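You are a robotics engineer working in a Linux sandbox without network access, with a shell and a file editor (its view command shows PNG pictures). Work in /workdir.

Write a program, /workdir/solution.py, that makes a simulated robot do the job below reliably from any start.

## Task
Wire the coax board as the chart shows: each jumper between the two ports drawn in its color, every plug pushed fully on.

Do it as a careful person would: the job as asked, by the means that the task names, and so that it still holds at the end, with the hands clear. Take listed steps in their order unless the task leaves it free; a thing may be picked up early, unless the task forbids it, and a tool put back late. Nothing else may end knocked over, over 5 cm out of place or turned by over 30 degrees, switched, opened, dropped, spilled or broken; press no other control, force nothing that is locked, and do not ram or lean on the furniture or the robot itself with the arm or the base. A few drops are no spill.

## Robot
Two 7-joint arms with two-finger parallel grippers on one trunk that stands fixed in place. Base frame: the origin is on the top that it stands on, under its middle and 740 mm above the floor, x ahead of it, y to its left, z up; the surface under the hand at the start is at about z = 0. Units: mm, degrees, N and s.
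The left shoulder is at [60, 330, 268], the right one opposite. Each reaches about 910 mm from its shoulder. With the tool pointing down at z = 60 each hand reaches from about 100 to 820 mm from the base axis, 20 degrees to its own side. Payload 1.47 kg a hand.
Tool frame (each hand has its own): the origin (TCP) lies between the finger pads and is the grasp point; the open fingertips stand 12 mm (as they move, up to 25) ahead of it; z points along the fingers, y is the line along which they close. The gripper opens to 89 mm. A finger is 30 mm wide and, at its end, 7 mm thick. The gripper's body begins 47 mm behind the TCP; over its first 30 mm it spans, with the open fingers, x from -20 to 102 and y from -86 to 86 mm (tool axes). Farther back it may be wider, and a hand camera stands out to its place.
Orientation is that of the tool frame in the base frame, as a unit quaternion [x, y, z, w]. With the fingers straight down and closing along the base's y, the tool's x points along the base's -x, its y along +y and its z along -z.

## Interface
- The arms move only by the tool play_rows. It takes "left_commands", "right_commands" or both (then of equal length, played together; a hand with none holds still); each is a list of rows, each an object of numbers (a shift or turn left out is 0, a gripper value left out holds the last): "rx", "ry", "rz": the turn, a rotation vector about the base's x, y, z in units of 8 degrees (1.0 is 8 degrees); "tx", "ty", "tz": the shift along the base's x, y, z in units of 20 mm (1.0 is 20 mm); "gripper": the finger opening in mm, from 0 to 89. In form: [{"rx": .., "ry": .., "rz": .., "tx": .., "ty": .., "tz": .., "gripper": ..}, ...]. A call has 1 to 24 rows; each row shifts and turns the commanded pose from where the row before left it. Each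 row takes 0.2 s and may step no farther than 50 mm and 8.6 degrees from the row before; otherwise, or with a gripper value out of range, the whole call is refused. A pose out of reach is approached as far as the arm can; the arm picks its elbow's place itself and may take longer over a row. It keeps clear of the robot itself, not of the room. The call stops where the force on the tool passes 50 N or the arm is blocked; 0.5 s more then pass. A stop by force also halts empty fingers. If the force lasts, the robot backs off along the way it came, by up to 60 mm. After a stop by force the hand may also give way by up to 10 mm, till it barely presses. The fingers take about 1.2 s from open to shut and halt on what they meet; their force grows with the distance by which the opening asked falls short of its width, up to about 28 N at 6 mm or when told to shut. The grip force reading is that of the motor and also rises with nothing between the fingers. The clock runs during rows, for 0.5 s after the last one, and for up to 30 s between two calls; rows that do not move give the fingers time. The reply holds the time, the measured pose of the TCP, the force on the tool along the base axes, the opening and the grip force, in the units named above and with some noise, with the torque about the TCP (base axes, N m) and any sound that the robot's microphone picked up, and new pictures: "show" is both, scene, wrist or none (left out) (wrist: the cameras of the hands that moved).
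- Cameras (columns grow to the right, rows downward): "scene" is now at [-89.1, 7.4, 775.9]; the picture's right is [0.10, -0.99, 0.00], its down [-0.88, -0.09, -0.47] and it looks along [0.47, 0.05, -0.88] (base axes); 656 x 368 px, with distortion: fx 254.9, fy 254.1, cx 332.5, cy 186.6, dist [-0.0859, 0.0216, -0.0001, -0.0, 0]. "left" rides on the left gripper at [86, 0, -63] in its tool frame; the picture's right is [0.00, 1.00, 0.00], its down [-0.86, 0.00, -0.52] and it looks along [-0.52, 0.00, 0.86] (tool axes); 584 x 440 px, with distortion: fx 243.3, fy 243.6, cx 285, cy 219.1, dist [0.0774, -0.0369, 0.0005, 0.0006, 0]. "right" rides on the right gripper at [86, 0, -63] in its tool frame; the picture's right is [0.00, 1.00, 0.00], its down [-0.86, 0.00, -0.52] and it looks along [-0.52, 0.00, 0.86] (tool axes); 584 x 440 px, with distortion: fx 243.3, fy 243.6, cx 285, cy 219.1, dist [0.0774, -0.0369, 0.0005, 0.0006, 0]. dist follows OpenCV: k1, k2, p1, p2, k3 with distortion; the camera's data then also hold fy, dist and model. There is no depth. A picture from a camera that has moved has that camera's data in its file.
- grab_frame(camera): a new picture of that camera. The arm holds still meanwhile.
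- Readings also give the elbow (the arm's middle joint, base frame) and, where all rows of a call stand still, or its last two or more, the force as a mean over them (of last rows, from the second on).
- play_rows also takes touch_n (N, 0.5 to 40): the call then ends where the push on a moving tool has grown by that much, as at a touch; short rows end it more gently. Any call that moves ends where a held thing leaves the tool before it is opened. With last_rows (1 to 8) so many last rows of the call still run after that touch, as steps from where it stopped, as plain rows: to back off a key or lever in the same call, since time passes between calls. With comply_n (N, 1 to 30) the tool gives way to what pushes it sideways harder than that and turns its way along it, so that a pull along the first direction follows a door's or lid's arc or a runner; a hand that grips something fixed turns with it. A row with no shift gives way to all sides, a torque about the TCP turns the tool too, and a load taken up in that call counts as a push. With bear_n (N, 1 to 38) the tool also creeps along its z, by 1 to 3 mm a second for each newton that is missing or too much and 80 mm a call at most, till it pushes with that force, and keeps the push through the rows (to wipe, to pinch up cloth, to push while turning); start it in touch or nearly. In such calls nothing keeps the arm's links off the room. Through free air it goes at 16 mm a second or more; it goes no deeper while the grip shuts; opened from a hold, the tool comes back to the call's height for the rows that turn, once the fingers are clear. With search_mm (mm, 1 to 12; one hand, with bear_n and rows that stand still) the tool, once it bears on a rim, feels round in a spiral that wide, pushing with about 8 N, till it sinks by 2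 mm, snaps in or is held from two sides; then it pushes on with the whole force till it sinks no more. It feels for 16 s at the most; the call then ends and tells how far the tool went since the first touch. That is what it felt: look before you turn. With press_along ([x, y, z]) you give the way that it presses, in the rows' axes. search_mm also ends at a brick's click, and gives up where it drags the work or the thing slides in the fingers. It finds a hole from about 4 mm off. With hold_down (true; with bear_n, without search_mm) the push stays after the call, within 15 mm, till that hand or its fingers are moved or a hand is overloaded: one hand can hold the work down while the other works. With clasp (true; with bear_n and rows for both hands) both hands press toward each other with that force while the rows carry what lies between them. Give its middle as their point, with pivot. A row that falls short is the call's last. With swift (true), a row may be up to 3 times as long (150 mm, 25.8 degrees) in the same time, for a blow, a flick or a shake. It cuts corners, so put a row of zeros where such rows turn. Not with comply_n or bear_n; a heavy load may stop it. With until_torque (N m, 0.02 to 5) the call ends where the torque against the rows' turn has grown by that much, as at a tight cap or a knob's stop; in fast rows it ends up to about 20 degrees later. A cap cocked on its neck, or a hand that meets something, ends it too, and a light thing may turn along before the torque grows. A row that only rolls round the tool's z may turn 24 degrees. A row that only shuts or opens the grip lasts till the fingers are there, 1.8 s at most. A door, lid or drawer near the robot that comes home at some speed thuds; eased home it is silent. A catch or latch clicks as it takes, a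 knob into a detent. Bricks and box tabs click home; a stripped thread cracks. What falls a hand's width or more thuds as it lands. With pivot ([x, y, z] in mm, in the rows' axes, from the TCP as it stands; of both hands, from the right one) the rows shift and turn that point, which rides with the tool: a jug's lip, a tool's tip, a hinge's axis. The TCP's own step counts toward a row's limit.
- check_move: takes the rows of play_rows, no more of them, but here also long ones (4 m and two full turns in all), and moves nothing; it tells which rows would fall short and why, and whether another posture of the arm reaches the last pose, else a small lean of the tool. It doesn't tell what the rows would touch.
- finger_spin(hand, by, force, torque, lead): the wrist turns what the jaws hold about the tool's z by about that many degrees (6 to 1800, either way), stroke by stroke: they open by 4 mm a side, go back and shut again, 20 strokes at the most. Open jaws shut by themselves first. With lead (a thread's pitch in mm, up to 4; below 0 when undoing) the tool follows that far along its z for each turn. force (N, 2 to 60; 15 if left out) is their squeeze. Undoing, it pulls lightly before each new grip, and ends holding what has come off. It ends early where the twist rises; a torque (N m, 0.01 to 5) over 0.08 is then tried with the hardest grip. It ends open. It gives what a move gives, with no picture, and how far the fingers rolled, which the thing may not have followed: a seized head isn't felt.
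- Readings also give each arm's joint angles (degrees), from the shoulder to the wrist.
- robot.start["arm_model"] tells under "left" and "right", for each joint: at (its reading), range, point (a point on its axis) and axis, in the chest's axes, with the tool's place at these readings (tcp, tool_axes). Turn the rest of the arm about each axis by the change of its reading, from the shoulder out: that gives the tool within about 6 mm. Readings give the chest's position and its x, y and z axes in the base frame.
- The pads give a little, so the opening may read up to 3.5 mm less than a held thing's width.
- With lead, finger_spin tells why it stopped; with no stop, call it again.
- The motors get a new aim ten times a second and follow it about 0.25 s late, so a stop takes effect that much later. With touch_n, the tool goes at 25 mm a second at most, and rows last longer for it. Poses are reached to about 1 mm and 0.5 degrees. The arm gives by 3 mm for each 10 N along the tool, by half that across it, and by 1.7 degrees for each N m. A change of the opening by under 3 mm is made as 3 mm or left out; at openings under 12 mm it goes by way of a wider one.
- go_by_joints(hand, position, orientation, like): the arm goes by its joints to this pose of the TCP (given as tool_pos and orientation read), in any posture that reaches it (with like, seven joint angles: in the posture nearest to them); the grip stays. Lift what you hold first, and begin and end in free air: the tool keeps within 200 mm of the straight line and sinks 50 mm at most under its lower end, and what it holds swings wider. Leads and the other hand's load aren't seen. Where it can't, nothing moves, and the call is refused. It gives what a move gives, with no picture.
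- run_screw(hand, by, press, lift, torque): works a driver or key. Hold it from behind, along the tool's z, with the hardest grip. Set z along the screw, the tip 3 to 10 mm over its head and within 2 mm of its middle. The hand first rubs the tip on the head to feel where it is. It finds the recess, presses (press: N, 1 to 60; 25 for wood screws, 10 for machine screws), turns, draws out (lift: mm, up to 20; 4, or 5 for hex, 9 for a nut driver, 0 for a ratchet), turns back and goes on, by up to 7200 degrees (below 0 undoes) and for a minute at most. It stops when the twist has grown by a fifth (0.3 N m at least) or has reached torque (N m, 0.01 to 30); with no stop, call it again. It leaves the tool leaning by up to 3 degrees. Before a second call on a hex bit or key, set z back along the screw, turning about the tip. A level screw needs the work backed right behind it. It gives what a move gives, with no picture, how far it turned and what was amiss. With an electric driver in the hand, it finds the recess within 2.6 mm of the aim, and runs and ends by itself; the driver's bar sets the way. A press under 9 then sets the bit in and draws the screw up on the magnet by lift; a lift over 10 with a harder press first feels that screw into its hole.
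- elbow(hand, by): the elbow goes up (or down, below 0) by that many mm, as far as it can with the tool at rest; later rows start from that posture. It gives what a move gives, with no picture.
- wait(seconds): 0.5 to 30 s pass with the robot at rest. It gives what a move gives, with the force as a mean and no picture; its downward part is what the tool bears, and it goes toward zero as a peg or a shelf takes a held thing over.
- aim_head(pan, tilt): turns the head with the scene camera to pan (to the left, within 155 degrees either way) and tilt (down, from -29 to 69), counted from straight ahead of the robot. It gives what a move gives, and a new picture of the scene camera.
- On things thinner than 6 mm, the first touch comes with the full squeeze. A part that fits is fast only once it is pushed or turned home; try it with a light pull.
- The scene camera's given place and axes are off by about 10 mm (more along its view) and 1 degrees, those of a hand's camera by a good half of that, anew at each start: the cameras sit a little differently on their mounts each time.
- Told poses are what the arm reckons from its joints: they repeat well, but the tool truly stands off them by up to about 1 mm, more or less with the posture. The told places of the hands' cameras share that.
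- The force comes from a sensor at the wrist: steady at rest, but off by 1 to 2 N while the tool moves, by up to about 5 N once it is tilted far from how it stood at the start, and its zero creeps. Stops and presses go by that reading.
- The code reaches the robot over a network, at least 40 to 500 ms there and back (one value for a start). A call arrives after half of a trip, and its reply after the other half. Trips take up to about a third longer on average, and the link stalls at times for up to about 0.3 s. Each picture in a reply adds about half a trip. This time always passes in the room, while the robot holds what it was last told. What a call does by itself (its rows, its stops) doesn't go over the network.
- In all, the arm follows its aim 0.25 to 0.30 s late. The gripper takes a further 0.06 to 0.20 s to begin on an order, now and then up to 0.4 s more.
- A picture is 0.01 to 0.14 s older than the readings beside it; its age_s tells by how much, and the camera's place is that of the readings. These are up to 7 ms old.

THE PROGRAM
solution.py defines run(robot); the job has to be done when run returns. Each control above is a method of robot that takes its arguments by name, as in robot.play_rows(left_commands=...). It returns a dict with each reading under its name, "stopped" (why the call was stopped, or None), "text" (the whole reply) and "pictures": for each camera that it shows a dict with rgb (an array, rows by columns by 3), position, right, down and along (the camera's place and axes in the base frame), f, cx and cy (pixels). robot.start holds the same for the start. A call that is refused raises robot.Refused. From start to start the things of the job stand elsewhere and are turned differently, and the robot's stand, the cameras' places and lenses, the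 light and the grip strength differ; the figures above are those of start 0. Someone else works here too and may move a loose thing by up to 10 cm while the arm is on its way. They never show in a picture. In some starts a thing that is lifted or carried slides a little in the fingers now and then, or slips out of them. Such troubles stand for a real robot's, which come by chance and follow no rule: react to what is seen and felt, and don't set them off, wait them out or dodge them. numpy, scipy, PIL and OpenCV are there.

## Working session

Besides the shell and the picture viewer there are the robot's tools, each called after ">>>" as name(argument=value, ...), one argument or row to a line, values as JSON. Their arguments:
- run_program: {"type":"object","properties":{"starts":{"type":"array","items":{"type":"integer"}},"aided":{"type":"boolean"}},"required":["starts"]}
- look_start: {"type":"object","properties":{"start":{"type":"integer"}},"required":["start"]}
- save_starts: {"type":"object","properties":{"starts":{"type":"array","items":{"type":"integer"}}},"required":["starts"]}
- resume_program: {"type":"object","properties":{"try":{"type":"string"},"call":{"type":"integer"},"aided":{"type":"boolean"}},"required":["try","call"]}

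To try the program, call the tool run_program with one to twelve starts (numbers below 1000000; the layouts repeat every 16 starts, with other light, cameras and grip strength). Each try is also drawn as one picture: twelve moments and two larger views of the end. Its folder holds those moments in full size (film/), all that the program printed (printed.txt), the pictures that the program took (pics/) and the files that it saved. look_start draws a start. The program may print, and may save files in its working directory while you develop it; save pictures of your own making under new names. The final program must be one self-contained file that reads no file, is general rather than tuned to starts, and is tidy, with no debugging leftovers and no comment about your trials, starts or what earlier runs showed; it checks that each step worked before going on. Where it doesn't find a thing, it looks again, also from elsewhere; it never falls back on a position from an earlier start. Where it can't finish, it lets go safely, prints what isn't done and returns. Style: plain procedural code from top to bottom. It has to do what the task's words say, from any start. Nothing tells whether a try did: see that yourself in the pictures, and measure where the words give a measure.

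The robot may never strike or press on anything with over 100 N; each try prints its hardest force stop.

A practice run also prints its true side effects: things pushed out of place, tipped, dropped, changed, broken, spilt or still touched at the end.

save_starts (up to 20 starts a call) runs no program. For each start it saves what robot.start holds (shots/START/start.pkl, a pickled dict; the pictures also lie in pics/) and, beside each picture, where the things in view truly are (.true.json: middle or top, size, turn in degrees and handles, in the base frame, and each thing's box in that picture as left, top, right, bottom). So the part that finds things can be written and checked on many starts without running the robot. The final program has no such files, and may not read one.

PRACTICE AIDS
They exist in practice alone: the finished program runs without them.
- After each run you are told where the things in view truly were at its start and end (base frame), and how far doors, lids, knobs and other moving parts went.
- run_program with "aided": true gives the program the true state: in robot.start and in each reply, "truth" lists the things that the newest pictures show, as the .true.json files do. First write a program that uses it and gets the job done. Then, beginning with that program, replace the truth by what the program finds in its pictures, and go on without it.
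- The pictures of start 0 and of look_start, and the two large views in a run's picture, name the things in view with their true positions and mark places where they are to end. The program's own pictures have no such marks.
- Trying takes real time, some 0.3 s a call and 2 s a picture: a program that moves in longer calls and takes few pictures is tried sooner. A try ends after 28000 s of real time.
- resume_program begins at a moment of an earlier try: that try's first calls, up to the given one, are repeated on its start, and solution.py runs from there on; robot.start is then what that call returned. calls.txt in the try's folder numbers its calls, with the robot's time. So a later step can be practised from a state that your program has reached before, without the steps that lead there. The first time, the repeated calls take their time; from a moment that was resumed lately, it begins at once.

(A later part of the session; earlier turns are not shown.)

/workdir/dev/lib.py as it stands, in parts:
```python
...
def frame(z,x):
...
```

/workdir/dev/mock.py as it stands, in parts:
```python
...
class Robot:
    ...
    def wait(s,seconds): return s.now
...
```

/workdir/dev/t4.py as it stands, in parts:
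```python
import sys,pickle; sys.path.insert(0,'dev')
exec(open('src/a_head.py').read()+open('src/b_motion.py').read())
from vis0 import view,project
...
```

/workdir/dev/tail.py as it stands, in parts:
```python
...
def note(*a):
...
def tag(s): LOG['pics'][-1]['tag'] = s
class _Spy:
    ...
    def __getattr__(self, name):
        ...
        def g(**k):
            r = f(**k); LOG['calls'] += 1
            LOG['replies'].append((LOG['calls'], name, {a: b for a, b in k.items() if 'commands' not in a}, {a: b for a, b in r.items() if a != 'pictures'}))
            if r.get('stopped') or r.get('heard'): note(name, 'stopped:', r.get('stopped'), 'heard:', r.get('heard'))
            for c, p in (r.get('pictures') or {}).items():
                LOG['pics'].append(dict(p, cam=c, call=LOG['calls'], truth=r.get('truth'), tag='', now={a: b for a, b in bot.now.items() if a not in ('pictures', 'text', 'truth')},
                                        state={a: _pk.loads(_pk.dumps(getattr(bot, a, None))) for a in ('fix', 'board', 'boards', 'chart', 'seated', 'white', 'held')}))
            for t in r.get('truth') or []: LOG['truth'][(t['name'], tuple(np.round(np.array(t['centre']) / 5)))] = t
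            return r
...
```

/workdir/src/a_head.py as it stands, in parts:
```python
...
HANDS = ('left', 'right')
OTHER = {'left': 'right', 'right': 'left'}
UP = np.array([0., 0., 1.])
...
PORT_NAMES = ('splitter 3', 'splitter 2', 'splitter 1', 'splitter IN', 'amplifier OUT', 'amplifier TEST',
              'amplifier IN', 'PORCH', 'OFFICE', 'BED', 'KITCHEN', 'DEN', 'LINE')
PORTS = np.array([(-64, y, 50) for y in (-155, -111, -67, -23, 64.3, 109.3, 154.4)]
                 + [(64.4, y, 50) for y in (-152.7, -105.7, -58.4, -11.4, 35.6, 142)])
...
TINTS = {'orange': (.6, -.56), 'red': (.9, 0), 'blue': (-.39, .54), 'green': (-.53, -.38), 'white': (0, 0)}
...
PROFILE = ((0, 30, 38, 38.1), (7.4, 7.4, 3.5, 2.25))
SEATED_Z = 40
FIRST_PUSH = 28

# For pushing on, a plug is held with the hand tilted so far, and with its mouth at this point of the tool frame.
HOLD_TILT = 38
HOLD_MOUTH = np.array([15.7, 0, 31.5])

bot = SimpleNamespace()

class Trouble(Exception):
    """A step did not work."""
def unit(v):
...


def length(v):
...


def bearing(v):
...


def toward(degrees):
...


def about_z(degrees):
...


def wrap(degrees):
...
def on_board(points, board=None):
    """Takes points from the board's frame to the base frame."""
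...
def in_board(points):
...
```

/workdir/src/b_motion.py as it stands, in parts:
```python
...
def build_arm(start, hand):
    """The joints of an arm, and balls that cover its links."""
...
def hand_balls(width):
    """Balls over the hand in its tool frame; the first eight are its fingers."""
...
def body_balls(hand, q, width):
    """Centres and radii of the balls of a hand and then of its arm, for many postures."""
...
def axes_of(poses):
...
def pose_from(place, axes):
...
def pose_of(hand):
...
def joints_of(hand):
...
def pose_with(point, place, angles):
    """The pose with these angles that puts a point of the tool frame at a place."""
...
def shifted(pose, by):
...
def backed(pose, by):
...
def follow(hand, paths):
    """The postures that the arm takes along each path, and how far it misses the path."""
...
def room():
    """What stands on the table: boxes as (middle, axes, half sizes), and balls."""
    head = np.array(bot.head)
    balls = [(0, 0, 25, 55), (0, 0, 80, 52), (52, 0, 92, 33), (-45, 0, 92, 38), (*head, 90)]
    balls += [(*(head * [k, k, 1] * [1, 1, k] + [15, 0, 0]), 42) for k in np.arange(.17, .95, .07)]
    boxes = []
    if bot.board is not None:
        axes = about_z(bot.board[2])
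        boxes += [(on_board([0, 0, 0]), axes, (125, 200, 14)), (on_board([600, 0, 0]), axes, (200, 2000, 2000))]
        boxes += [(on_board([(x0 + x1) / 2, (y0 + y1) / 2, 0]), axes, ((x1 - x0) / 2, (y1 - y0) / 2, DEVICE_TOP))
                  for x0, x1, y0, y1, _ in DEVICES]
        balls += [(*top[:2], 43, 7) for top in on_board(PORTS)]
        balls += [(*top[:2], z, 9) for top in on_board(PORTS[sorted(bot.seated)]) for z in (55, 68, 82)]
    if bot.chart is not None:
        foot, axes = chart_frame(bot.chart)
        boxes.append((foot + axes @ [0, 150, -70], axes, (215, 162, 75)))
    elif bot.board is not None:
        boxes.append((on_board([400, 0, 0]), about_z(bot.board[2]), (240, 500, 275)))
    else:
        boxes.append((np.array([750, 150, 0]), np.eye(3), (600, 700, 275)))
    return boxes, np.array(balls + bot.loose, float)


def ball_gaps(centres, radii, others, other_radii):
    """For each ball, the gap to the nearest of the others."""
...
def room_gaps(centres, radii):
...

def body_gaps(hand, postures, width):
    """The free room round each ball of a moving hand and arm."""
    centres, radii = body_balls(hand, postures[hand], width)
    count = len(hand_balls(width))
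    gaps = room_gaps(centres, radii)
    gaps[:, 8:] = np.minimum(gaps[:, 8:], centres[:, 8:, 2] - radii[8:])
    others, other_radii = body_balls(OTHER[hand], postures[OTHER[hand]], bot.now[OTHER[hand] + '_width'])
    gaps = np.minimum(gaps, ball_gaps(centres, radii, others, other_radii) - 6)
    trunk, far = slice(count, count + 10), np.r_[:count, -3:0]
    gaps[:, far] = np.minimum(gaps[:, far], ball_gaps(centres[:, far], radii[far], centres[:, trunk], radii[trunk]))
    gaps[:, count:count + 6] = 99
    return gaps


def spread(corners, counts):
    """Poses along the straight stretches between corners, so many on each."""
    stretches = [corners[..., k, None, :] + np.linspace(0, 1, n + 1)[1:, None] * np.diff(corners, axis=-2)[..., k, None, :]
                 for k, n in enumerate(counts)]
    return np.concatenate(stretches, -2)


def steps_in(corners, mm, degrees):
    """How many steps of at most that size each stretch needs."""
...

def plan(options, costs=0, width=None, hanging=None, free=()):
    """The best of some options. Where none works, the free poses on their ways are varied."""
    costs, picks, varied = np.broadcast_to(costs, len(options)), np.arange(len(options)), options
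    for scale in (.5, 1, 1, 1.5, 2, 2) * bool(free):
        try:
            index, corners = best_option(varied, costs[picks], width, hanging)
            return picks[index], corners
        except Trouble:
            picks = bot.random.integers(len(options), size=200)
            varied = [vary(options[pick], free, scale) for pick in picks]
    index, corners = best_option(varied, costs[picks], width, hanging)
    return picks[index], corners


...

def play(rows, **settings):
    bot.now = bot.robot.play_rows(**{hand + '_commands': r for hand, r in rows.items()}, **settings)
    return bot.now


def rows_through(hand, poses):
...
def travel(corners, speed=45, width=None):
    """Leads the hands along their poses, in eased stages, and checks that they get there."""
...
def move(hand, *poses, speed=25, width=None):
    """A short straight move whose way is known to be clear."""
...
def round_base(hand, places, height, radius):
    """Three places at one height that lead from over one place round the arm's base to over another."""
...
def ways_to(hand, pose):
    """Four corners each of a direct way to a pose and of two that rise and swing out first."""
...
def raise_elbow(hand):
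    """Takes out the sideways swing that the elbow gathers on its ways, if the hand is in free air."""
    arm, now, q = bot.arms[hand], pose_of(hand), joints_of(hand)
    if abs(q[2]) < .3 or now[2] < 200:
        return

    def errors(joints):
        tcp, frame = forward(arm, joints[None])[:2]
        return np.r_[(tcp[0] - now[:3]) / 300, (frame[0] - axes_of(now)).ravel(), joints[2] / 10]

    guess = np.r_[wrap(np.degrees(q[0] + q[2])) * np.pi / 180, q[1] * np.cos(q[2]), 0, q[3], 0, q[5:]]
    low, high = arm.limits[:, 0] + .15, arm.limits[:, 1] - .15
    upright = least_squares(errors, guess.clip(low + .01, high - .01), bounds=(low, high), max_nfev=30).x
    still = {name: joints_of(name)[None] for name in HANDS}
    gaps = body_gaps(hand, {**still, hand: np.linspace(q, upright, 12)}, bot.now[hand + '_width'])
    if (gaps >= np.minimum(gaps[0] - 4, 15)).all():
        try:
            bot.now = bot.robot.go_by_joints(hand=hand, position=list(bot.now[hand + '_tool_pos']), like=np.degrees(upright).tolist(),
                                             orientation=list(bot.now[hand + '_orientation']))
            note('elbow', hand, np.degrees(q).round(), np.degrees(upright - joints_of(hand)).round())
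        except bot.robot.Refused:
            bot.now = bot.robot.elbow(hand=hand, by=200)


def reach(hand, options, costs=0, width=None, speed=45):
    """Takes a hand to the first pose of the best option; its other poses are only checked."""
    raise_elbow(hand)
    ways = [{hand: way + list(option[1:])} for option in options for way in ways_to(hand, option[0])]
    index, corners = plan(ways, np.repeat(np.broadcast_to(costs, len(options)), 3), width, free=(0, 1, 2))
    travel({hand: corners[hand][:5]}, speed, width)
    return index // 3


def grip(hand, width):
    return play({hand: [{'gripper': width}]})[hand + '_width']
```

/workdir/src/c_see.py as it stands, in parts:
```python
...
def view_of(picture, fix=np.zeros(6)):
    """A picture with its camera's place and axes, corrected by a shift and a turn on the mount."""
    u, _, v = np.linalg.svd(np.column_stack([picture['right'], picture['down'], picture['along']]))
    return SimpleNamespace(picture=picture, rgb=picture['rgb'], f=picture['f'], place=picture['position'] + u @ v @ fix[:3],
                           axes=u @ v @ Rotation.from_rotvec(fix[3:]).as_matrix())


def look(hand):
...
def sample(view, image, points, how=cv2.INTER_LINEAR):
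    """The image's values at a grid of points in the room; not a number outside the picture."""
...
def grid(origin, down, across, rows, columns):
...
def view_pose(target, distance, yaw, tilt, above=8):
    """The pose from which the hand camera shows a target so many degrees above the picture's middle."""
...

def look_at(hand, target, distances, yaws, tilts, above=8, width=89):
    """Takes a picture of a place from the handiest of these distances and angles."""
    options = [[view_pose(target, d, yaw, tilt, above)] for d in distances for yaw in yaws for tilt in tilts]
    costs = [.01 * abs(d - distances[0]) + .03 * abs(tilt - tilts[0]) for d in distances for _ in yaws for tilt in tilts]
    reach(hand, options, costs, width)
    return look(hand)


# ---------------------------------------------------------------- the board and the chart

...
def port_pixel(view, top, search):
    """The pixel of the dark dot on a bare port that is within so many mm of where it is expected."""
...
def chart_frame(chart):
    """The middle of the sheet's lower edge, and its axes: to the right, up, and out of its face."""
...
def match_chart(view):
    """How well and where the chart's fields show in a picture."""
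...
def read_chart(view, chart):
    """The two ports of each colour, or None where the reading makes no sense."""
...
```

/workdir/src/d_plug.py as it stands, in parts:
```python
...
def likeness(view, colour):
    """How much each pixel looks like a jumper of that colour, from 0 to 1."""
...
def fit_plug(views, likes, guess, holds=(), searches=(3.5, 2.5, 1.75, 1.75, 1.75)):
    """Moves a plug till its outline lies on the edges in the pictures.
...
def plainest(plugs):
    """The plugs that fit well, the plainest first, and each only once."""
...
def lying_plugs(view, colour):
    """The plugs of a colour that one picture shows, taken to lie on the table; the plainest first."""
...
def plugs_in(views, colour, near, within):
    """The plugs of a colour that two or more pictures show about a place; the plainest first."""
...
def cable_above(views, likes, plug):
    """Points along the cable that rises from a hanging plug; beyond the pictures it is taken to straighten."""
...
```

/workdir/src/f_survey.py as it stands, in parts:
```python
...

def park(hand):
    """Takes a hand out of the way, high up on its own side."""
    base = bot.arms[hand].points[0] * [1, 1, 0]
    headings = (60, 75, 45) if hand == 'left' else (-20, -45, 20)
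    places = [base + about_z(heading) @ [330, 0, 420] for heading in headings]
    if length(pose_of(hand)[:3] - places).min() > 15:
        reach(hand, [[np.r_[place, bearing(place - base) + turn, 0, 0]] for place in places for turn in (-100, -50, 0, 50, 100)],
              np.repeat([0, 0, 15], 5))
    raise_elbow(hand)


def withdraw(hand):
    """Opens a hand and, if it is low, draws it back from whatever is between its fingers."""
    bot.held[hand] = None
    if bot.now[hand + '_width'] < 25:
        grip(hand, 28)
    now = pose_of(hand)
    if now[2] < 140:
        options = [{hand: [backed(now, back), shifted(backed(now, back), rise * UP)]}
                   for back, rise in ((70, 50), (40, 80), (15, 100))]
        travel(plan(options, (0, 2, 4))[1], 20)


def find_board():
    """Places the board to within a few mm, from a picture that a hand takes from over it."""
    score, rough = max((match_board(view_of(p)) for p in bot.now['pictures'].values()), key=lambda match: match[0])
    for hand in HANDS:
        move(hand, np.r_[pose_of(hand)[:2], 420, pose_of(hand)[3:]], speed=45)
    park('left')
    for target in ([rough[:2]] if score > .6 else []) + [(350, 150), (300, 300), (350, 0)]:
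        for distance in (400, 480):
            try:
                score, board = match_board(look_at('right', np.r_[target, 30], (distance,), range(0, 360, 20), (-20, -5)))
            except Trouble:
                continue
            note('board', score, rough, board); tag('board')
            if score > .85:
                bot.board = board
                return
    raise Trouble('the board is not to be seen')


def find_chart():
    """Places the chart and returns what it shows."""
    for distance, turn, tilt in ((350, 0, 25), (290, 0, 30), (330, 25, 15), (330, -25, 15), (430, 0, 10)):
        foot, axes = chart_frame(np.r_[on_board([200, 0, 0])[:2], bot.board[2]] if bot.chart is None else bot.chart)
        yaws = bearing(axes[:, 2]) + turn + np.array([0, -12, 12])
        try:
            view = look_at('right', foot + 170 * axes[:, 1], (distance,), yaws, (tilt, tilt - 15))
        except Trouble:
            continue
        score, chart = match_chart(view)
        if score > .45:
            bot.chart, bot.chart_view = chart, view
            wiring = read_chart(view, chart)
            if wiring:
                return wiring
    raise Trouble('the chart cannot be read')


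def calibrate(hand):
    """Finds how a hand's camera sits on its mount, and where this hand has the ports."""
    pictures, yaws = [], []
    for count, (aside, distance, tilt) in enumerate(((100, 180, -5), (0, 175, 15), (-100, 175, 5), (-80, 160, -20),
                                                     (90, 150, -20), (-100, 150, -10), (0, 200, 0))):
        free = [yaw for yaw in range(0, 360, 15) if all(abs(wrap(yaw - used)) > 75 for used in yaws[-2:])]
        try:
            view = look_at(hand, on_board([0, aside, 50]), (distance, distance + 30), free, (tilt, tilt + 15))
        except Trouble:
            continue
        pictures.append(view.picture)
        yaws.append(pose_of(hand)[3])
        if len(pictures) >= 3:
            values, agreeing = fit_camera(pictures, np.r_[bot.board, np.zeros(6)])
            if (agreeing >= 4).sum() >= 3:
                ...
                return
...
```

```bash
cd /workdir; cp -r src /tmp/src_017; python3 - <<'E'
import re
s=open('src/b_motion.py').read()
def cut(s,a,b,new):
    i=s.index(a); j=s.index(b,i) if b else len(s)
    return s[:i]+new+s[j:]
s=s.replace("""    return SimpleNamespace(
        at=np.radians(model['at']), limits=np.radians(model['range']), points=p,""","""    limits = np.radians(model['range'])
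    limits[5, 0] = 0  # the wrist is never to be bent the other way
    return SimpleNamespace(
        at=np.radians(model['at']), limits=limits, points=p,""")
s=s.replace("PORTS[sorted(bot.seated)]","PORTS[list(bot.plugged)]")
s=cut(s,"def body_gaps(","def spread(",'''def body_gaps(hand, q, width, alone=False):
    """The free room round each ball of a hand and its arm, for many postures; alone leaves the other arm out."""
    centres, radii = body_balls(hand, q, width)
    count, other = len(hand_balls(width)), OTHER[hand]
    gaps = room_gaps(centres, radii)
    gaps[:, 8:] = np.minimum(gaps[:, 8:], centres[:, 8:, 2] - radii[8:])
    if not alone:
        others = body_balls(other, joints_of(other)[None], bot.now[other + '_width'])
        gaps = np.minimum(gaps, ball_gaps(centres, radii, *others) - 6)
    trunk, far = slice(count, count + 10), np.r_[:count, -3:0]
    gaps[:, far] = np.minimum(gaps[:, far], ball_gaps(centres[:, far], radii[far], centres[:, trunk], radii[trunk]))
    gaps[:, count:count + 6] = 99
    return gaps


def crowding(gaps, at_start):
    """The cost of the gaps along each way; it is endless where something would be hit."""
    cost = np.exp(-gaps.min(1).clip(0) / 12).sum(1) + .3 * np.exp(-gaps.clip(0) / 25).sum(2).mean(1)
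    return np.where((gaps < np.minimum(at_start - 4, 0)).any((1, 2)), np.inf, cost)


def snagging(paths, width):
    """The cost of going through the arches of the wired jumpers, most of all sideways."""
    wired = [on_board(PORTS[ports]) for ports in bot.wiring.values() if set(ports) <= set(bot.plugged)]
    if not wired:
        return 0
    arches, balls = np.array([a + k * (b - a) + 35 * UP for a, b in wired for k in (.15, .5, .85)]), hand_balls(width)[:18]
    centres = paths[..., None, :3] + balls[:, :3] @ axes_of(paths).swapaxes(-1, -2)
    depth = (-ball_gaps(centres, balls[:, 3], arches, np.array(85))).clip(0, 50)
    return (depth[:, 1:] * length(np.diff(centres[..., :2], axis=1))).max(2).sum(1) / 400 + .03 * depth.max((1, 2))


''')
s=cut(s,"def plan(","def play(",'''def candidates(hand, options, free, scale):
    """A hand's options with their free poses varied by so much, and with the wrist wound either way."""
    index = bot.random.integers(len(options), size=200) if scale else np.arange(len(options))
    costs, poses = (np.array(part, float)[index] for part in zip(*options))
    poses[:, list(free)] += scale * bot.random.uniform((-70, -70, -10, -35, -15, -8), (70, 70, 40, 35, 15, 8), (len(index), len(free), 6))
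    now = pose_of(hand)
    poses = np.concatenate([np.tile(now, (len(poses), 1, 1)), poses], 1)
    poses[..., 3] = np.unwrap(poses[..., 3], period=360)
    first = (np.abs(poses[..., 3] - now[3]) > 15).argmax(1)
    turn = poses[np.arange(len(poses)), first, 3] - now[3]
    other_way = poses.copy()
    other_way[..., 3] -= 360 * np.sign(turn)[:, None] * (np.arange(poses.shape[1]) >= first[:, None])
    poses, source = np.concatenate([poses, other_way[first > 0]]), np.r_[:len(poses), np.flatnonzero(first > 0)]
    costs = costs[source] + 4 * min(bot.attempt, 3) * bot.random.random(len(source))
    return cheapest(SimpleNamespace(index=index[source], corners=poses, cost=np.where(ends_in_range(hand, poses), costs, np.inf)))


def cheapest(ways, count=None):
    """The ways that can be gone, the cheapest first."""
    order = np.argsort(ways.cost)[:np.isfinite(ways.cost).sum()][:count]
    if not len(order):
        raise Trouble('there is no clear way for the arm')
    return SimpleNamespace(**{name: values[order] for name, values in vars(ways).items()})


def ends_in_range(hand, corners):
    """Leaves out ways that would plainly wind the last joint past its stop."""
    arm = bot.arms[hand]
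    offset = spread(corners, [4] * (corners.shape[1] - 1))[..., :2] - arm.points[0, :2]
    swing = np.degrees(np.unwrap(np.arctan2(offset[..., 1], offset[..., 0])))[:, 3::4]
    swing -= bearing(corners[0, 0, :2] - arm.points[0, :2])
    sense = np.sign(arm.axes[6] @ arm.frame[:, 2])
    last = bot.now[hand + '_joint angles'][6] + sense * (swing - (corners[:, 1:, 3] - corners[:, :1, 3]))
    return (np.abs(last) < 235).all(1)


def weigh(hand, ways, counts, width, hanging, alone):
    """Keeps the ways that one arm can follow without hitting anything, the easiest and roomiest first."""
    limits, begin = bot.arms[hand].limits, joints_of(hand)
    ways.paths = spread(ways.corners, counts)
    ways.q, miss = follow(hand, ways.paths)
    spare = np.degrees(np.minimum(ways.q - limits[:, 0], limits[:, 1] - ways.q))
    needed = np.minimum(12, np.degrees(np.minimum(begin - limits[:, 0], limits[:, 1] - begin)) - 3)
    ways.cost += np.where((miss > 4) | (spare < needed).any((1, 2)), np.inf, 0)
    ways.cost += 3 * np.exp(-spare.min(1).clip(0) / 15).sum(1) + .06 * np.abs(np.diff(ways.q, axis=1)).sum((1, 2))
    ways.cost += .15 * (ways.q[:, -1, [2, 4]] ** 2).sum(1) + 4 * (np.abs(ways.q[..., 2]).max(1) / 1.5) ** 4
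    ways = cheapest(ways, 150)
    gaps = body_gaps(hand, ways.q.reshape(-1, 7), width, alone).reshape(*ways.q.shape[:2], -1)
    ways.cost += crowding(gaps, body_gaps(hand, begin[None], width, alone)) + snagging(ways.paths, width)
    if hanging:
        ends = np.r_[0, counts.cumsum()]
        cable = ways.paths[:, ends[hanging[0]]:ends[hanging[1]], None, :3] - np.outer([90, 160, 230, 300], UP)
        other, radii = body_balls(OTHER[hand], joints_of(OTHER[hand])[None], 89)
        free = np.minimum(room_gaps(cable, 0), ball_gaps(cable, 0, other[0], radii))
        ways.cost += 6 * np.exp(-free.min((1, 2)).clip(0) / 40)
    return cheapest(ways, 60)


def pair_up(left, right, width):
    """The best two ways on which the hands, joined by a jumper, neither meet nor stretch it."""
    def gaps(q_left, q_right):
        return ball_gaps(*body_balls('left', q_left.reshape(-1, 7), width), *body_balls('right', q_right.reshape(-1, 7), width)) - 6

    apart = length(left.paths[:, None, :, :3] - right.paths[:, :, :3])
    tether = np.maximum(TETHER, 10 + np.maximum(apart[..., -1], length(pose_of('left')[:3] - pose_of('right')[:3])))
    cost = np.where((apart.max(2) < tether) & (apart.min(2) > 40), left.cost[:, None] + right.cost, np.inf)
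    pairs = cheapest(SimpleNamespace(cost=cost.ravel(), index=np.argwhere(cost == cost)), 1200).index
    for i, j in (pairs[k:k + 60].T for k in range(0, len(pairs), 60)):
        between = gaps(left.q[i], right.q[j]).reshape(len(i), apart.shape[2], -1)
        total = cost[i, j] + 2 * crowding(between, gaps(joints_of('left'), joints_of('right')))
        if np.isfinite(total.min()):
            return {'left': i[total.argmin()], 'right': j[total.argmin()]}
    raise Trouble('the hands are in each other\\'s way')


def plan(options, width=None, hanging=None, free=()):
    """Picks for one hand, or for both, the best of its options, each a cost and a list of poses.

    Where none works, the poses with the free numbers are varied. hanging is the stretch of poses in which
    a cable dangles. Returns, by hand, the option's number, and its poses from the present one on.
    """
    for scale in (0, .5, 1, 1, 1.5, 2, 2) if free else (0,):
        try:
            ways = {hand: candidates(hand, options[hand], free, scale) for hand in options}
            counts = np.ceil(np.max([steps_in(w.corners, 45, 15).max(0) for w in ways.values()], 0) + .01).astype(int)
            ways = {hand: weigh(hand, ways[hand], counts, width or bot.now[hand + '_width'], hanging, len(ways) > 1) for hand in ways}
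            best = pair_up(ways['left'], ways['right'], width or 15) if len(ways) > 1 else dict.fromkeys(ways, 0)
            return {hand: ways[hand].index[k] for hand, k in best.items()}, {hand: ways[hand].corners[k] for hand, k in best.items()}
        except Trouble as trouble:
            reason = str(trouble)
    raise Trouble(reason)


''')
s=s.replace("""    still = {name: joints_of(name)[None] for name in HANDS}
    gaps = body_gaps(hand, {**still, hand: np.linspace(q, upright, 12)}, bot.now[hand + '_width'])""","""    gaps = body_gaps(hand, np.linspace(q, upright, 12), bot.now[hand + '_width'])""")
s=cut(s,"def reach(","def grip(",'''def reach(hand, options, width=None):
    """Takes a hand to the first pose of the best option, whose number it returns; the other poses are only checked."""
    raise_elbow(hand)
    ways = [(cost, way + poses[1:]) for cost, poses in options for way in ways_to(hand, poses[0])]
    index, corners = plan({hand: ways}, width, free=(0, 1, 2))
    travel({hand: corners[hand][:5]}, width=width)
    return index[hand] // 3


''')
open('src/b_motion.py','w').write(s)

s=open('src/a_head.py').read()
s=s.replace("""FIRST_PUSH = 28
""","""FIRST_PUSH = 28

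# Two hands that hold the plugs of one jumper keep within this distance.
TETHER = 260
""")
s=s.replace("""HOLD_MOUTH = np.array([15.7, 0, 31.5])
""","""HOLD_MOUTH = np.array([15.7, 0, 31.5])
HOLD_AXIS = -np.array([np.sin(np.radians(HOLD_TILT)), 0, np.cos(np.radians(HOLD_TILT))])
""")
open('src/a_head.py','w').write(s)

s=open('src/c_see.py').read()
s=cut(s,"def look_at(","# ---------------------------------------------------------------- the board",'''def look_at(hand, target, distances, yaws, tilts):
    """Takes a picture of a place from the handiest of these distances and angles; the first ones are liked best."""
    reach(hand, [(.01 * abs(distance - distances[0]) + .03 * abs(tilt - tilts[0]), [view_pose(target, distance, yaw, tilt)])
                 for distance in distances for yaw in yaws for tilt in tilts], 89)
    return look(hand)


''')
open('src/c_see.py','w').write(s)

s=open('src/f_survey.py').read()
s=cut(s,"def park(","def find_board(",'''def park(hand):
    """Takes a hand out of the way, high up on its own side."""
    base = bot.arms[hand].points[0] * [1, 1, 0]
    headings = (60, 75, 45) if hand == 'left' else (-20, -45, 20)
    places = [base + about_z(heading) @ [330, 0, 420] for heading in headings]
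    if length(pose_of(hand)[:3] - places).min() > 15:
        reach(hand, [(cost, [np.r_[place, bearing(place - base) + turn, 0, 0]])
                     for place, cost in zip(places, (0, 0, 15)) for turn in (-100, -50, 0, 50, 100)])
    raise_elbow(hand)


def withdraw(hand):
    """Opens a hand and, if it is low, draws it back from whatever is between its fingers."""
    bot.held[hand] = None
    if bot.now[hand + '_width'] < 25:
        grip(hand, 28)
    now = pose_of(hand)
    if now[2] < 140:
        options = [(cost, [backed(now, back), shifted(backed(now, back), rise * UP)])
                   for cost, back, rise in ((0, 70, 60), (8, 40, 85), (16, 15, 105))]
        travel(plan({hand: options}, free=(1,))[1], 20)


''')
s=cut(s,"def find_chart(","def calibrate(",'''def find_chart():
    """Places the chart and returns what it shows."""
    from_head = match_chart(view_of(bot.robot.start['pictures']['scene']))[1]
    aim = np.r_[on_board([180, 0, 0])[:2], bot.board[2]]
    for distance, turn, tilt in ((350, 0, 25), (350, 0, 25), (300, 0, 30), (330, 25, 15), (330, -25, 15), (430, 0, 10)):
        foot, axes = chart_frame(aim)
        yaws = bearing(axes[:, 2]) + turn + np.array([0, -12, 12])
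        try:
            view = look_at('right', foot + 170 * axes[:, 1], (distance, distance - 40), yaws, (tilt, tilt - 15))
        except Trouble:
            aim = from_head
            continue
        score, chart = match_chart(view)
        wiring = read_chart(view, chart)
        note('chart', score, chart, wiring)
        if wiring:
            bot.chart = chart
            return wiring, view.picture
        aim = chart if score > .3 else from_head
    raise Trouble('the chart cannot be read')


''')
s=s.replace('"""Places the chart and returns what it shows."""','"""Places the chart. Returns the two ports of each colour, and the picture that shows them."""')
open('src/f_survey.py','w').write(s)
E
cat > src/g_pick.py <<'E'
# ---------------------------------------------------------------- picking a jumper up

def may_lie_at(place):
    """Rules out the robot's own feet, the floor behind them, and the plugs on the board."""
    taken = [*on_board(PORTS[list(bot.plugged)]), *(arm.points[0] for arm in bot.arms.values())]
    return place[0] > -60 and length(np.array(taken)[:, :2] - place[:2]).min() > 45


def search_table(colour):
    """Looks over the table till a plug of the colour shows; yields its place."""
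    spots = [('right', -40, -330), ('left', 0, 330), ('left', 0, 0), ('left', -130, 300), ('right', -120, -230),
             ('left', 140, 330), ('right', 120, -330), ('left', 0, 540), ('right', 0, -480)]
    if bot.side.get(colour) == 'left':
        spots.insert(0, spots.pop(1))
    doubtful = []
    for hand, x, y in spots:
        park(OTHER[hand])
        try:
            view = look_at(hand, on_board([x, y, 0]), (420, 360), range(0, 360, 30), (-15, 0))
        except Trouble:
            continue
        tag('survey ' + colour)
        seen = {name: [plug for plug in lying_plugs(view, name) if may_lie_at(plug.middle)] for name in TINTS}
        for name, plugs in seen.items():
            if plugs and plugs[0].match > .68:
                bot.side[name] = 'left' if in_board(plugs[0].middle)[1] > 0 else 'right'
        doubtful += [plug for plug in seen[colour] if plug.match <= .68]
        yield from (plug.middle for plug in seen[colour] if plug.match > .68)
    yield from (plug.middle for plug in plainest(doubtful)[:4])


def look_twice(hand, target):
    """Two close pictures of a place, taken a step apart."""
    options = []
    for distance, tilt in ((200, -10), (200, 10), (230, 30), (230, -35), (290, -10)):
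        for yaw in range(0, 360, 30):
            pose, step = view_pose(target, distance, yaw, tilt), 40 * toward(yaw + 90)
            options.append((.03 * abs(tilt + 10) + .04 * (distance - 200), [shifted(pose, step), shifted(pose, -step)]))
    second = options[reach(hand, options, 89)][1][1]
    first = look(hand)
    tag('close')
    move(hand, second, speed=40)
    return [first, look(hand)]


def table_grasp(plug, along, yaw, tilt):
    """The pose in which the finger ends straddle a lying plug so far from its mouth, just clear of what it lies on."""
    sine, cosine = np.sin(np.radians(tilt)), np.cos(np.radians(tilt))
    depth = 25 * cosine + 15.5 * abs(sine) - 6
    line = depth * np.array([sine, 0, cosine]) + np.arange(-45, 45)[:, None] * [cosine, 0, -sine]
    between = line[(np.abs(line[:, 0]) < 15.5) & (line[:, 2] < 25)].mean(0)
    return pose_with(between, plug.middle + (along - 19) * plug.axis * [1, 1, 0], (yaw, tilt, 0))


def finger_room(view, plug, along):
    """How much of the jumpers lies under the fingers at best, and the sideways shift of the hand for that."""
    aside, across = unit(np.cross(plug.axis, UP)), np.arange(-28, 29)
    area = grid(plug.middle + (along - 35) * plug.axis - 28 * aside - 2 * UP, 2 * plug.axis, aside, 17, len(across))
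    filled = np.max([np.nan_to_num(sample(view, likeness(view, name), area)) for name in TINTS], 0).mean(0)
    play_mm = int(13.5 - np.interp(along, *PROFILE))
    under, shift = min((filled[np.abs(np.abs(across - shift) - 15.5) < 4].mean() + .01 * abs(shift), shift)
                       for shift in range(-play_mm, play_mm + 1))
    return under, shift * aside


def note_held(hand, plug, ready, along=18):
    """Remembers how a plug sits in a hand, and whether it can be pushed on like that."""
    pose = pose_of(hand)
    flat = axes_of(pose) * [1, 0, 1]
    bot.held[hand] = SimpleNamespace(mouth=(plug.mouth - pose[:3]) @ flat, axis=unit(plug.axis @ flat), along=along, ready=ready, port=None)


def holds(hand, along=None):
    """Whether the fingers stand as far apart as a jumper is thick at the place where they took it."""
    thickness = 2 * np.interp(along or bot.held[hand].along, *PROFILE)
    return abs(bot.now[hand + '_width'] - thickness + .3) < 3


def pick_at(hand, colour, place):
    """Takes a lying plug of the colour near a place; after two misses, by its cable. Tells whether that worked."""
    for _ in range(5):
        views = look_twice(hand, place)
        tag('close ' + colour)
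        plugs = [plug for plug in plugs_in(views, colour, place, 190)
                 if plug.match > .55 and abs(plug.axis[2]) < .7 and may_lie_at(plug.middle)]
        note('close', colour, [(p.middle, p.axis, round(p.match, 2), round(p.fit, 2)) for p in plugs])
        if not plugs:
            return False
        options, choices = [], []
        for plug in plugs:
            misses = sum(length(plug.middle - missed) < 10 for missed in bot.missed)
            along = 60 if misses % 3 == 2 else 18
            cost = 50 * finger_room(views[1], plug, along)[0] + .02 * length(plug.middle - place) + 6 * misses
            for yaw in (bearing(plug.axis), bearing(-plug.axis)):
                for tilt in (0, 20, -20, 35, -35, 48, -48):
                    grasp = table_grasp(plug, along, yaw, tilt)
                    options.append((cost + .08 * abs(tilt), [backed(grasp, 75), grasp, backed(grasp, 50)]))
                    choices.append((plug, along, yaw, tilt))
        plug, along, yaw, tilt = choices[reach(hand, options, 24)]
        view = look(hand)
        tag('pregrasp')
        again = fit_plug([view], [likeness(view, colour)], plug, holds=((UP, 0, 3), (UP, 30, 3)))
        note('pregrasp', along, yaw, tilt, again.middle - plug.middle, again.match, again.fit, finger_room(view, again, along))
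        place = plug.middle
        bot.missed.append(place)
        if again.match < .4 or length(again.middle - place) > 5:
            continue
        grasp = shifted(table_grasp(again, along, yaw, tilt), finger_room(view, again, along)[1])
        move(hand, backed(grasp, 20))
        play({hand: rows_through(hand, [backed(grasp, back) for back in (15, 10, 6, 3, 0)])}, touch_n=10)
        short = pose_of(hand)[2] - grasp[2]
        if bot.now['stopped']:
            move(hand, backed(pose_of(hand), 1))
        if short < 3.5:
            grip(hand, 0)
            note('picked', short, bot.now[hand + '_width'], bot.now[hand + '_finger_force'])
            if holds(hand, along):
                note_held(hand, again, False, along)
                return True
            grip(hand, 26)
        move(hand, backed(grasp, 75))
    return False


def pick_up(colour):
    """Gets one plug of a lying jumper into a hand."""
    for place in search_table(colour):
        for hand in sorted(HANDS, key=lambda hand: length(place - bot.arms[hand].points[0])):
            try:
                park(OTHER[hand])
                if pick_at(hand, colour, place):
                    return
                break
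            except Trouble:
                note('pick', hand, _tb.format_exc()[-60:])
                withdraw(hand)
    raise Trouble('the jumper was not found or could not be taken')


E
cat > src/h_hand.py <<'E'
# ---------------------------------------------------------------- from hand to hand

def free_spot():
    """A place over bare table between the arms, where a plug can hang with room for a hand."""
    spots = on_board(grid(np.array([-100, -500, 45]), (10, 0, 0), (0, 10, 0), 25, 22).reshape(-1, 3))
    clear = room_gaps(spots, 0)
    left, right = (length(spots[:, :2] - bot.arms[hand].points[0, :2]) for hand in HANDS)
    best = np.argmax(clear.clip(0, 160) - (left - 540).clip(0) - (325 - right).clip(0) - .1 * left)
    spot = np.r_[spots[best, :2], 70 + (150 - clear[best]).clip(0) / 2]
    return spot + min(bot.attempt, 3) * bot.random.uniform((-15, -15, 0), (15, 15, 10))


def own_side(hand):
    """The bearing from the free spot on which a hand keeps out of the other's way."""
    return 80 if hand == 'left' else -80


def hang_offset(hand, angles):
    """Where the free plug hangs from the tool's origin, when a hand holds the other end."""
    axes, held = axes_of([0, 0, 0, *angles]), bot.held[hand]
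    axis = axes @ held.axis
    outward = unit(axes[:, 0] * [1, 1, 0]) * np.sign(held.axis[0])
    return axes @ held.mouth + held.along * axis + (96 - 36 * abs(axis[2])) * outward - (356 - 71 * axis[2] - held.along) * UP


def holder_poses(hand, spot):
    """Costs and poses from which the free plug hangs at the spot, with the holding hand leaning to its own side."""
    flipped = bot.held[hand].axis[0] > 0
    for tilt in (25, 8):
        for turn in (0, -25, 25, -50, 50):
            angles = own_side(hand) + turn + 180 * flipped, -tilt if flipped else tilt, 0
            yield .06 * abs(turn) + .1 * (25 - tilt), np.r_[spot - hang_offset(hand, angles), angles]


def carry_to_spot(hand, spot):
    """Lifts the jumper clear of everything and lets it hang over the spot."""
    now, options = pose_of(hand), []
    for cost, goal in holder_poses(hand, spot):
        for radius in (0, 260, 340):
            first, middle, last = round_base(hand, (now, goal), 470, radius)
            options.append((cost, [backed(now, 50), np.r_[first[:2], max(now[2], 200), now[3], now[4] / 2, 0],
                                   np.r_[first, now[3], 0, 0], np.r_[middle, now[3], 0, 0], np.r_[last, goal[3:]], goal]))
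    travel(plan({hand: options}, hanging=(3, 5), free=(1, 2, 3))[1], 32)
    raise_elbow(hand)


def hang_views(hand, target, used):
    """Two pictures of a hanging plug, from the hand's own side and with the bare table behind it."""
    holder, options = OTHER[hand], []
    feet = np.array([arm.links[0][:, :3] for arm in bot.arms.values()]).reshape(-1, 3)
    for turn in range(-60, 61, 15):
        for arc, tilt in ((30, 30), (-30, 30), (20, 30), (-20, 30), (25, 15), (-25, 15)):
            yaws = own_side(hand) + turn + arc * np.linspace(-1, 1, 5)
            sights = target - (np.array([toward(yaw) for yaw in yaws[[0, -1]]]) + .5 * UP)[:, None] * np.linspace(0, 2 * target[2], 12)[:, None]
            behind = np.minimum(room_gaps(sights, 0), ball_gaps(sights, 0, feet, np.array(70))).min(1)
            cost = (turn / 40) ** 2 - .1 * abs(arc) + 3 * (behind < 22).sum() + sum(6 * np.exp(-abs(yaws[2] - yaw) / 20) for yaw in used)
            options.append((cost, [view_pose(target, 240, yaw, tilt, tilt - 19) for yaw in yaws]))
    top = pose_of(holder)[:3]
    bot.loose = [(*(target + (top - target) * [k ** 3, k ** 3, k]), 18) for k in np.arange(0, .9, .08)]
    try:
        poses = options[reach(hand, options, 89)][1]
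    finally:
        bot.loose = []
    bot.now = bot.robot.wait(seconds=2.5)
    if not holds(holder):
        raise Trouble('the jumper slipped from the hand')
    first = look(hand)
    tag('hang1')
    move(hand, *poses[1:], speed=40)
    return [first, look(hand)], poses[2][3]


def hold_pose(plug, yaw):
    """The pose in which a hand holds an upright plug for pushing it on."""
    lean = Rotation.align_vectors([plug.axis], [UP])[0].as_matrix()
    axes = lean @ axes_of([0, 0, 0, yaw, HOLD_TILT, 0])
    return pose_from(plug.mouth - axes @ HOLD_MOUTH, axes)


def near_hanging(hand, plug, cable):
    """Brings the open hand near a hanging plug, from a side on which the cable is not in its way."""
    yaws, balls, options = own_side(hand) + np.arange(-105, 106, 15), hand_balls(46)[8:], []
    for yaw in yaws:
        grasp, now = hold_pose(plug, yaw), pose_of(hand)
        gap = ball_gaps((cable - grasp[:3]) @ axes_of(grasp), 0, balls[:, :3], balls[:, 3]).min()
        halfway = view_pose(plug.middle, 230, now[3] + wrap(yaw - now[3]) / 2, 30, 6)
        options.append((((yaw - own_side(hand)) / 45) ** 2 + 8 * np.exp(-gap / 6),
                        [halfway, shifted(grasp, 55 * toward(yaw) + 25 * UP), grasp, shifted(grasp, 40 * UP)]))
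    index, corners = plan({hand: options}, 46, free=(0,))
    note('near', yaws[index[hand]], options[index[hand]][0])
    travel({hand: corners[hand][:3]}, 35, 46)
    return yaws[index[hand]]


def take_hanging(hand, colour):
    """Takes the plug that hangs from the other hand."""
    holder = OTHER[hand]
    target, used = pose_of(holder)[:3] + hang_offset(holder, pose_of(holder)[3:]), []
    for count in range(6):
        views, yaw = hang_views(hand, target, used)
        tag('hang2')
        used.append(yaw)
        likes = [likeness(view, colour) for view in views]
        plugs = [plug for plug in plugs_in(views, colour, target, 150) if plug.axis[2] > 0]
        plugs.sort(key=lambda plug: plug.middle[2] < 25)
        note('hang', hand, target, pose_of(holder), [(p.middle, p.axis, round(p.match, 2), round(p.fit, 2)) for p in plugs])
        if not plugs:
            continue
        plug = plugs[0]
        if plug.mouth[2] < 18:
            move(holder, shifted(pose_of(holder), 30 * UP), speed=10)
            target = target + 30 * UP
            continue
        far, target = length(plug.middle - target) > 70, plug.middle
        if far:
            continue
        yaw = near_hanging(hand, plug, cable_above(views, likes, plug))
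        view = look(hand)
        tag('hang3')
        again = fit_plug(views + [view], likes + [likeness(view, colour)], plug)
        note('hang3', again.middle - plug.middle, again.axis, again.match, again.fit)
        if again.fit < .68 - .03 * count or length(again.middle - plug.middle) > 2:
            continue
        grasp = hold_pose(again, yaw)
        move(hand, shifted(grasp, 25 * toward(yaw)), grasp, speed=12)
        grip(hand, 0)
        note('took', bot.now[hand + '_width'], bot.now[hand + '_finger_force'])
        if holds(hand, 18):
            note_held(hand, again, True)
            look(hand); tag('held ' + colour)
            return
        grip(hand, 46)
        move(hand, shifted(grasp, 55 * toward(yaw) + 25 * UP))
    raise Trouble('the hanging plug could not be taken')


def let_hang(hand, spot):
    """The other hand rises, this one sinks and lets go: its plug then hangs over the spot."""
    keeper, flipped = OTHER[hand], bot.held[hand].axis[0] > 0
    risen = shifted(pose_of(keeper), 50 * UP * (pose_of(keeper)[2] < 200))
    options = {hand: [], keeper: [(cost, [risen, np.r_[spot + 90 * toward(top[3]) + 170 * UP, top[3:]], top, top])
                                  for cost, top in holder_poses(keeper, spot)]}
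    for turn, tilt in ((0, 30), (-30, 30), (30, 30), (0, 15), (-45, 15), (45, 15)):
        away = own_side(hand) + turn
        angles = away + 180 * flipped, -tilt if flipped else tilt, 0
        end = np.r_[spot + 55 * toward(away) + 55 * UP, angles]
        options[hand].append((0, [pose_of(hand), np.r_[spot + 105 * toward(away) + 180 * UP, angles], end, shifted(end, 70 * toward(away))]))
    corners = plan(options, free=(0, 1))[1]
    travel({name: poses[:4] for name, poses in corners.items()}, 30)
    if not holds(keeper):
        raise Trouble('the plug slipped from the hand')
    grip(hand, 60)
    bot.held[hand] = None
    move(hand, corners[hand][4], speed=20)
    raise_elbow(keeper)


def level_hands(spot):
    """Both hands, each with its plug, come to one height over the spot."""
    options = {}
    for hand in HANDS:
        now = pose_of(hand)
        risen = shifted(now, 50 * UP * (now[2] < 200))
        clear = np.r_[now[:2], 275, now[3], now[4] / 2, 0] if length(now[:2] - spot[:2]) > 150 else risen
        options[hand] = [(.03 * abs(turn) + .05 * (HOLD_TILT - tilt),
                          [risen, clear, np.r_[spot[:2] + 85 * toward(own_side(hand) + turn)[:2], 275, own_side(hand) + turn, tilt, 0]])
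                         for turn in (0, -25, 25, -50, 50) for tilt in (HOLD_TILT, 20)]
    travel(plan(options, free=(1, 2))[1], 30)
    for hand in HANDS:
        raise_elbow(hand)


def lay_down(spot):
    """Lays the jumper that the hands hold on the table."""
    if all(bot.held.values()):
        let_hang('left', spot)
        park('left')
    for hand in HANDS:
        if bot.held[hand]:
            carry_to_spot(hand, spot)
            yaw = pose_of(hand)[3]
            lows = [np.r_[spot[:2] + 110 * toward(way)[:2], 48, yaw + turn, 0, 0] for way in range(0, 360, 30) for turn in (0, -45, 45)]
            travel(plan({hand: [(0, [shifted(low, 120 * UP), low]) for low in lows]}, 28, free=(0,))[1], 20)
            withdraw(hand)


E
cat > src/i_push.py <<'E'
# ---------------------------------------------------------------- pushing the plugs on

def port_pose(hand, port, yaw, mouth_z, lean=0):
    """The pose in which a hand has its plug upright over a port, with the mouth at that height."""
    held = bot.held[hand]
    mouth, axis = (held.mouth, held.axis) if held else (HOLD_MOUTH, HOLD_AXIS)
    tilt = np.degrees(np.arctan2(-axis[0], -axis[2]))
    return pose_with(mouth, on_board([*PORTS[port, :2], mouth_z], bot.boards[hand]), (yaw, tilt - lean, 0))


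def carry_to_ports(ports):
    """Both hands bring their plugs just over the two ports. Returns each hand's port."""
    choices, options = [(port, turn) for port in ports for turn in range(-135, 136, 15)], {hand: [] for hand in HANDS}
    for hand in HANDS:
        for port, turn in choices:
            yaw = own_side(hand) + turn
            over = port_pose(hand, port, yaw, 68)
            high = np.r_[over[:2] + 20 * toward(yaw)[:2], 275, over[3:]]
            halfway = np.r_[(pose_of(hand)[:3] + high[:3]) / 2, own_side(hand) + turn / 2, 25, 0]
            options[hand].append((.02 * abs(turn), [halfway, high, over, port_pose(hand, port, yaw, SEATED_Z)]))
    index, corners = plan(options, 26, free=(0, 1))
    note('ports', corners['left'][-1], corners['right'][-1])
    travel({hand: poses[:3] for hand, poses in corners.items()}, 32)
    travel({hand: poses[2:4] for hand, poses in corners.items()}, 20)
    return {hand: choices[index[hand]][0] for hand in HANDS}


def press(hand, force, search):
    """Feels for the port in a spiral and pushes straight down. Tells whether the plug snapped home."""
    reply = play({hand: [{}] * 3}, bear_n=force, search_mm=search, press_along=[0, 0, -1])
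    note('push', hand, force, search, pose_of(hand)[:3] + axes_of(pose_of(hand)) @ HOLD_MOUTH, pose_of(hand)[3:], bot.now[hand + '_width'], reply.get('heard'), reply['text'].split('first touch:')[-1][:19].strip())
    if 'snap' not in str(reply.get('heard')) or force > 30: look(hand); tag('pushed')
    return 'snap' in str(reply.get('heard'))


def press_collar(hand, port):
    """Presses a plug that stands part way on its port by its collar, where the fingers cannot slide."""
    top, yaw = on_board([*PORTS[port, :2], SEATED_Z + 47], bot.boards[hand]), pose_of(hand)[3]
    grip(hand, 24)
    bot.held[hand], bot.plugged[port] = None, False
    move(hand, pose_with((0, 0, 25), top, (yaw, 25, 0)), speed=10)
    grip(hand, 6)
    return press(hand, 38, 1)


def push_on(hand, port):
    """Feels the held plug onto its port and pushes till it snaps home."""
    look(hand); tag('over')
    yaw, held = pose_of(hand)[3], bot.held[hand]
    for search, lean in ((5, 1), (9, 4)):
        if not holds(hand):
            raise Trouble('the plug slipped from the hand')
        above = port_pose(hand, port, yaw, 54, lean)
        move(hand, np.r_[pose_of(hand)[:2], above[2], pose_of(hand)[3:]], above, speed=8)
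        held.port = port
        snapped = press(hand, FIRST_PUSH, search)
        part_way = not snapped and 8 < above[2] - pose_of(hand)[2] < 14
        if snapped or part_way and (FIRST_PUSH > 20 and press(hand, 38, 1) or press_collar(hand, port)):
            bot.plugged[port] = True
            return
        if part_way:
            break
    held.ready = False
    raise Trouble('the plug does not go on ' + PORT_NAMES[port])


def take_standing(port):
    """Takes a plug that stands on a port back into a free hand."""
    for hand in sorted(HANDS, key=lambda hand: length(on_board(PORTS[port]) - bot.arms[hand].points[0])):
        if bot.held[hand] is None:
            grasps = [port_pose(hand, port, own_side(hand) + turn, SEATED_Z + 1) for turn in range(-135, 136, 15)]
            bot.plugged.pop(port)
            try:
                grasp = grasps[reach(hand, [(0, [shifted(backed(grasp, 60), 80 * UP), backed(grasp, 60), grasp]) for grasp in grasps], 28)]
            finally:
                bot.plugged[port] = False
            move(hand, backed(grasp, 60), grasp, speed=12)
            grip(hand, 0)
            if holds(hand, 18):
                bot.held[hand] = SimpleNamespace(mouth=HOLD_MOUTH, axis=HOLD_AXIS, along=18, ready=True, port=port)
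            else:
                bot.plugged.pop(port)
                withdraw(hand)
                park(hand)
            return


def pull_off(hand):
    """Draws a held plug up off its port."""
    held = bot.held[hand]
    move(hand, shifted(pose_of(hand), 30 * UP), speed=4)
    if not holds(hand):
        raise Trouble('the plug does not come off ' + PORT_NAMES[held.port])
    bot.plugged.pop(held.port, None)
    held.port = None


def is_wired(colour):
    return all(bot.plugged.get(port) for port in bot.wiring[colour])


def free_hands():
    """Takes the hands that have nothing in them out of the way."""
    empty = [hand for hand in HANDS if bot.held[hand] is None or not holds(hand)]
    for hand in empty:
        withdraw(hand)
    for hand in empty:
        park(hand)


def regroup(colour, spot):
    """After a mishap: takes a half-wired jumper off the board again."""
    free_hands()
    for port in bot.wiring[colour]:
        if port in bot.plugged and not any(held and held.port == port for held in bot.held.values()):
            take_standing(port)
    for hand in HANDS:
        if bot.held[hand] and bot.held[hand].port is not None:
            pull_off(hand)
    if all(bot.held.values()):
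        level_hands(spot)


def wire(colour, spot):
    """Takes a jumper to its ports, going on from what the hands hold."""
    if not any(bot.held.values()):
        pick_up(colour)
    for hand in HANDS:
        if bot.held[hand] is None:
            carry_to_spot(OTHER[hand], spot)
            take_hanging(hand, colour)
    for hand in HANDS:
        if not bot.held[hand].ready:
            let_hang(hand, spot)
            take_hanging(hand, colour)
    level_hands(spot)
    for hand, port in carry_to_ports(bot.wiring[colour]).items():
        push_on(hand, port)
    bot.held = dict.fromkeys(HANDS)
    free_hands()


def bare_ports():
    """The ports on which two looks from above show no plug."""
    counts = np.zeros(len(PORTS))
    for yaws in (range(30, 151, 20), range(-150, -29, 20)):
        for aside in (90, -100):
            try:
                view = look_at('left', on_board([0, aside, 50]), (240, 270), yaws, (-20, -5))
            except Trouble:
                continue
            tag('check')
            counts += [port_pixel(view, top, 2) is not None for top in on_board(PORTS, bot.boards['left'])]
    note('bare', counts)
    return np.flatnonzero(counts >= 2)


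E
cat > src/z_run.py <<'E'
# ---------------------------------------------------------------- the job

def survey():
    """Finds the board, reads the chart, and measures the ports with each hand's camera."""
    find_board()
    bot.wiring, picture = find_chart()
    for hand in ('right', 'left'):
        calibrate(hand)
        note('cal', bot.board, bot.fix[hand][:3], np.degrees(bot.fix[hand][3:]))
        park(hand)
    bot.chart = match_chart(view_of(picture, bot.fix['right']))[1]


def attempt(name, step, tries):
    """Runs a step till it gets through, so many times at most. Tells whether it did."""
    for bot.attempt in range(tries):
        try:
            step()
            return True
        except (Trouble, bot.robot.Refused) as trouble:
            note('TROUBLE', name, trouble, [f.name for f in _tb.extract_tb(trouble.__traceback__)][1:])
            print(name + ':', trouble)
    return False


def wire_jumper(colour):
    """Wires one jumper. Where that fails a few times, it is laid down, to be taken afresh."""
    def go_on():
        if is_wired(colour):
            return free_hands()
        spot = free_spot()
        regroup(colour, spot)
        wire(colour, spot)

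    def give_up():
        if not is_wired(colour):
            spot = free_spot()
            regroup(colour, spot)
            lay_down(spot)
        free_hands()

    for _ in range(3):
        if attempt(colour + ' jumper', go_on, 4):
            return
        if not attempt('laying the ' + colour + ' jumper down', give_up, 3):
            bot.held = dict.fromkeys(HANDS)


def run(robot):
    bot.robot, bot.now, bot.head = robot, robot.start, robot.start['pictures']['scene']['position']
    bot.arms = {hand: build_arm(robot.start, hand) for hand in HANDS}
    bot.fix, bot.white = {hand: np.zeros(6) for hand in HANDS}, {hand: np.zeros(2) for hand in HANDS}
    bot.board, bot.boards, bot.chart, bot.wiring = None, {}, None, {}
    bot.held, bot.plugged = dict.fromkeys(HANDS), {}
    bot.loose, bot.side, bot.missed, bot.random = [], {}, [], np.random.default_rng(0)
    if not attempt('looking round', survey, 3):
        print('Not done: no jumper is wired.')
        return
    colours = sorted(bot.wiring, key=lambda colour: -PORTS[min(bot.wiring[colour]), 1])
    for _ in range(2):
        for colour in colours:
            if not is_wired(colour):
                wire_jumper(colour)
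        for port in bare_ports():
            bot.plugged.pop(port, None)
        if all(map(is_wired, colours)):
            break
    attempt('clearing the hands', free_hands, 3)
    missing = [colour for colour in colours if not is_wired(colour)]
    print('Not done: ' + ', '.join(missing) if missing else 'All jumpers are wired as the chart shows.')
E
sed -i "s/'chart', 'seated', 'white', 'held')/'chart', 'plugged', 'wiring', 'white', 'held')/" dev/tail.py
python3 - <<'E'
import numpy as np
# check new hang model against the old + measured residuals
for az,out,dz in ((.13,4.5,-5.5),(.48,3.4,-8.3),(.93,-14,-2.7),(.97,-15,6)):
    print(az,'want out',75+out,'drop',318-45*az-dz,'| new',96-36*az,356-71*az-18)
E
```

```text
0.13 want out 79.5 drop 317.65 | new 91.32 328.77
0.48 want out 78.4 drop 304.7 | new 78.72 303.92
0.93 want out 61 drop 278.84999999999997 | new 62.519999999999996 271.97
0.97 want out 60 drop 268.35 | new 61.08 269.13
```

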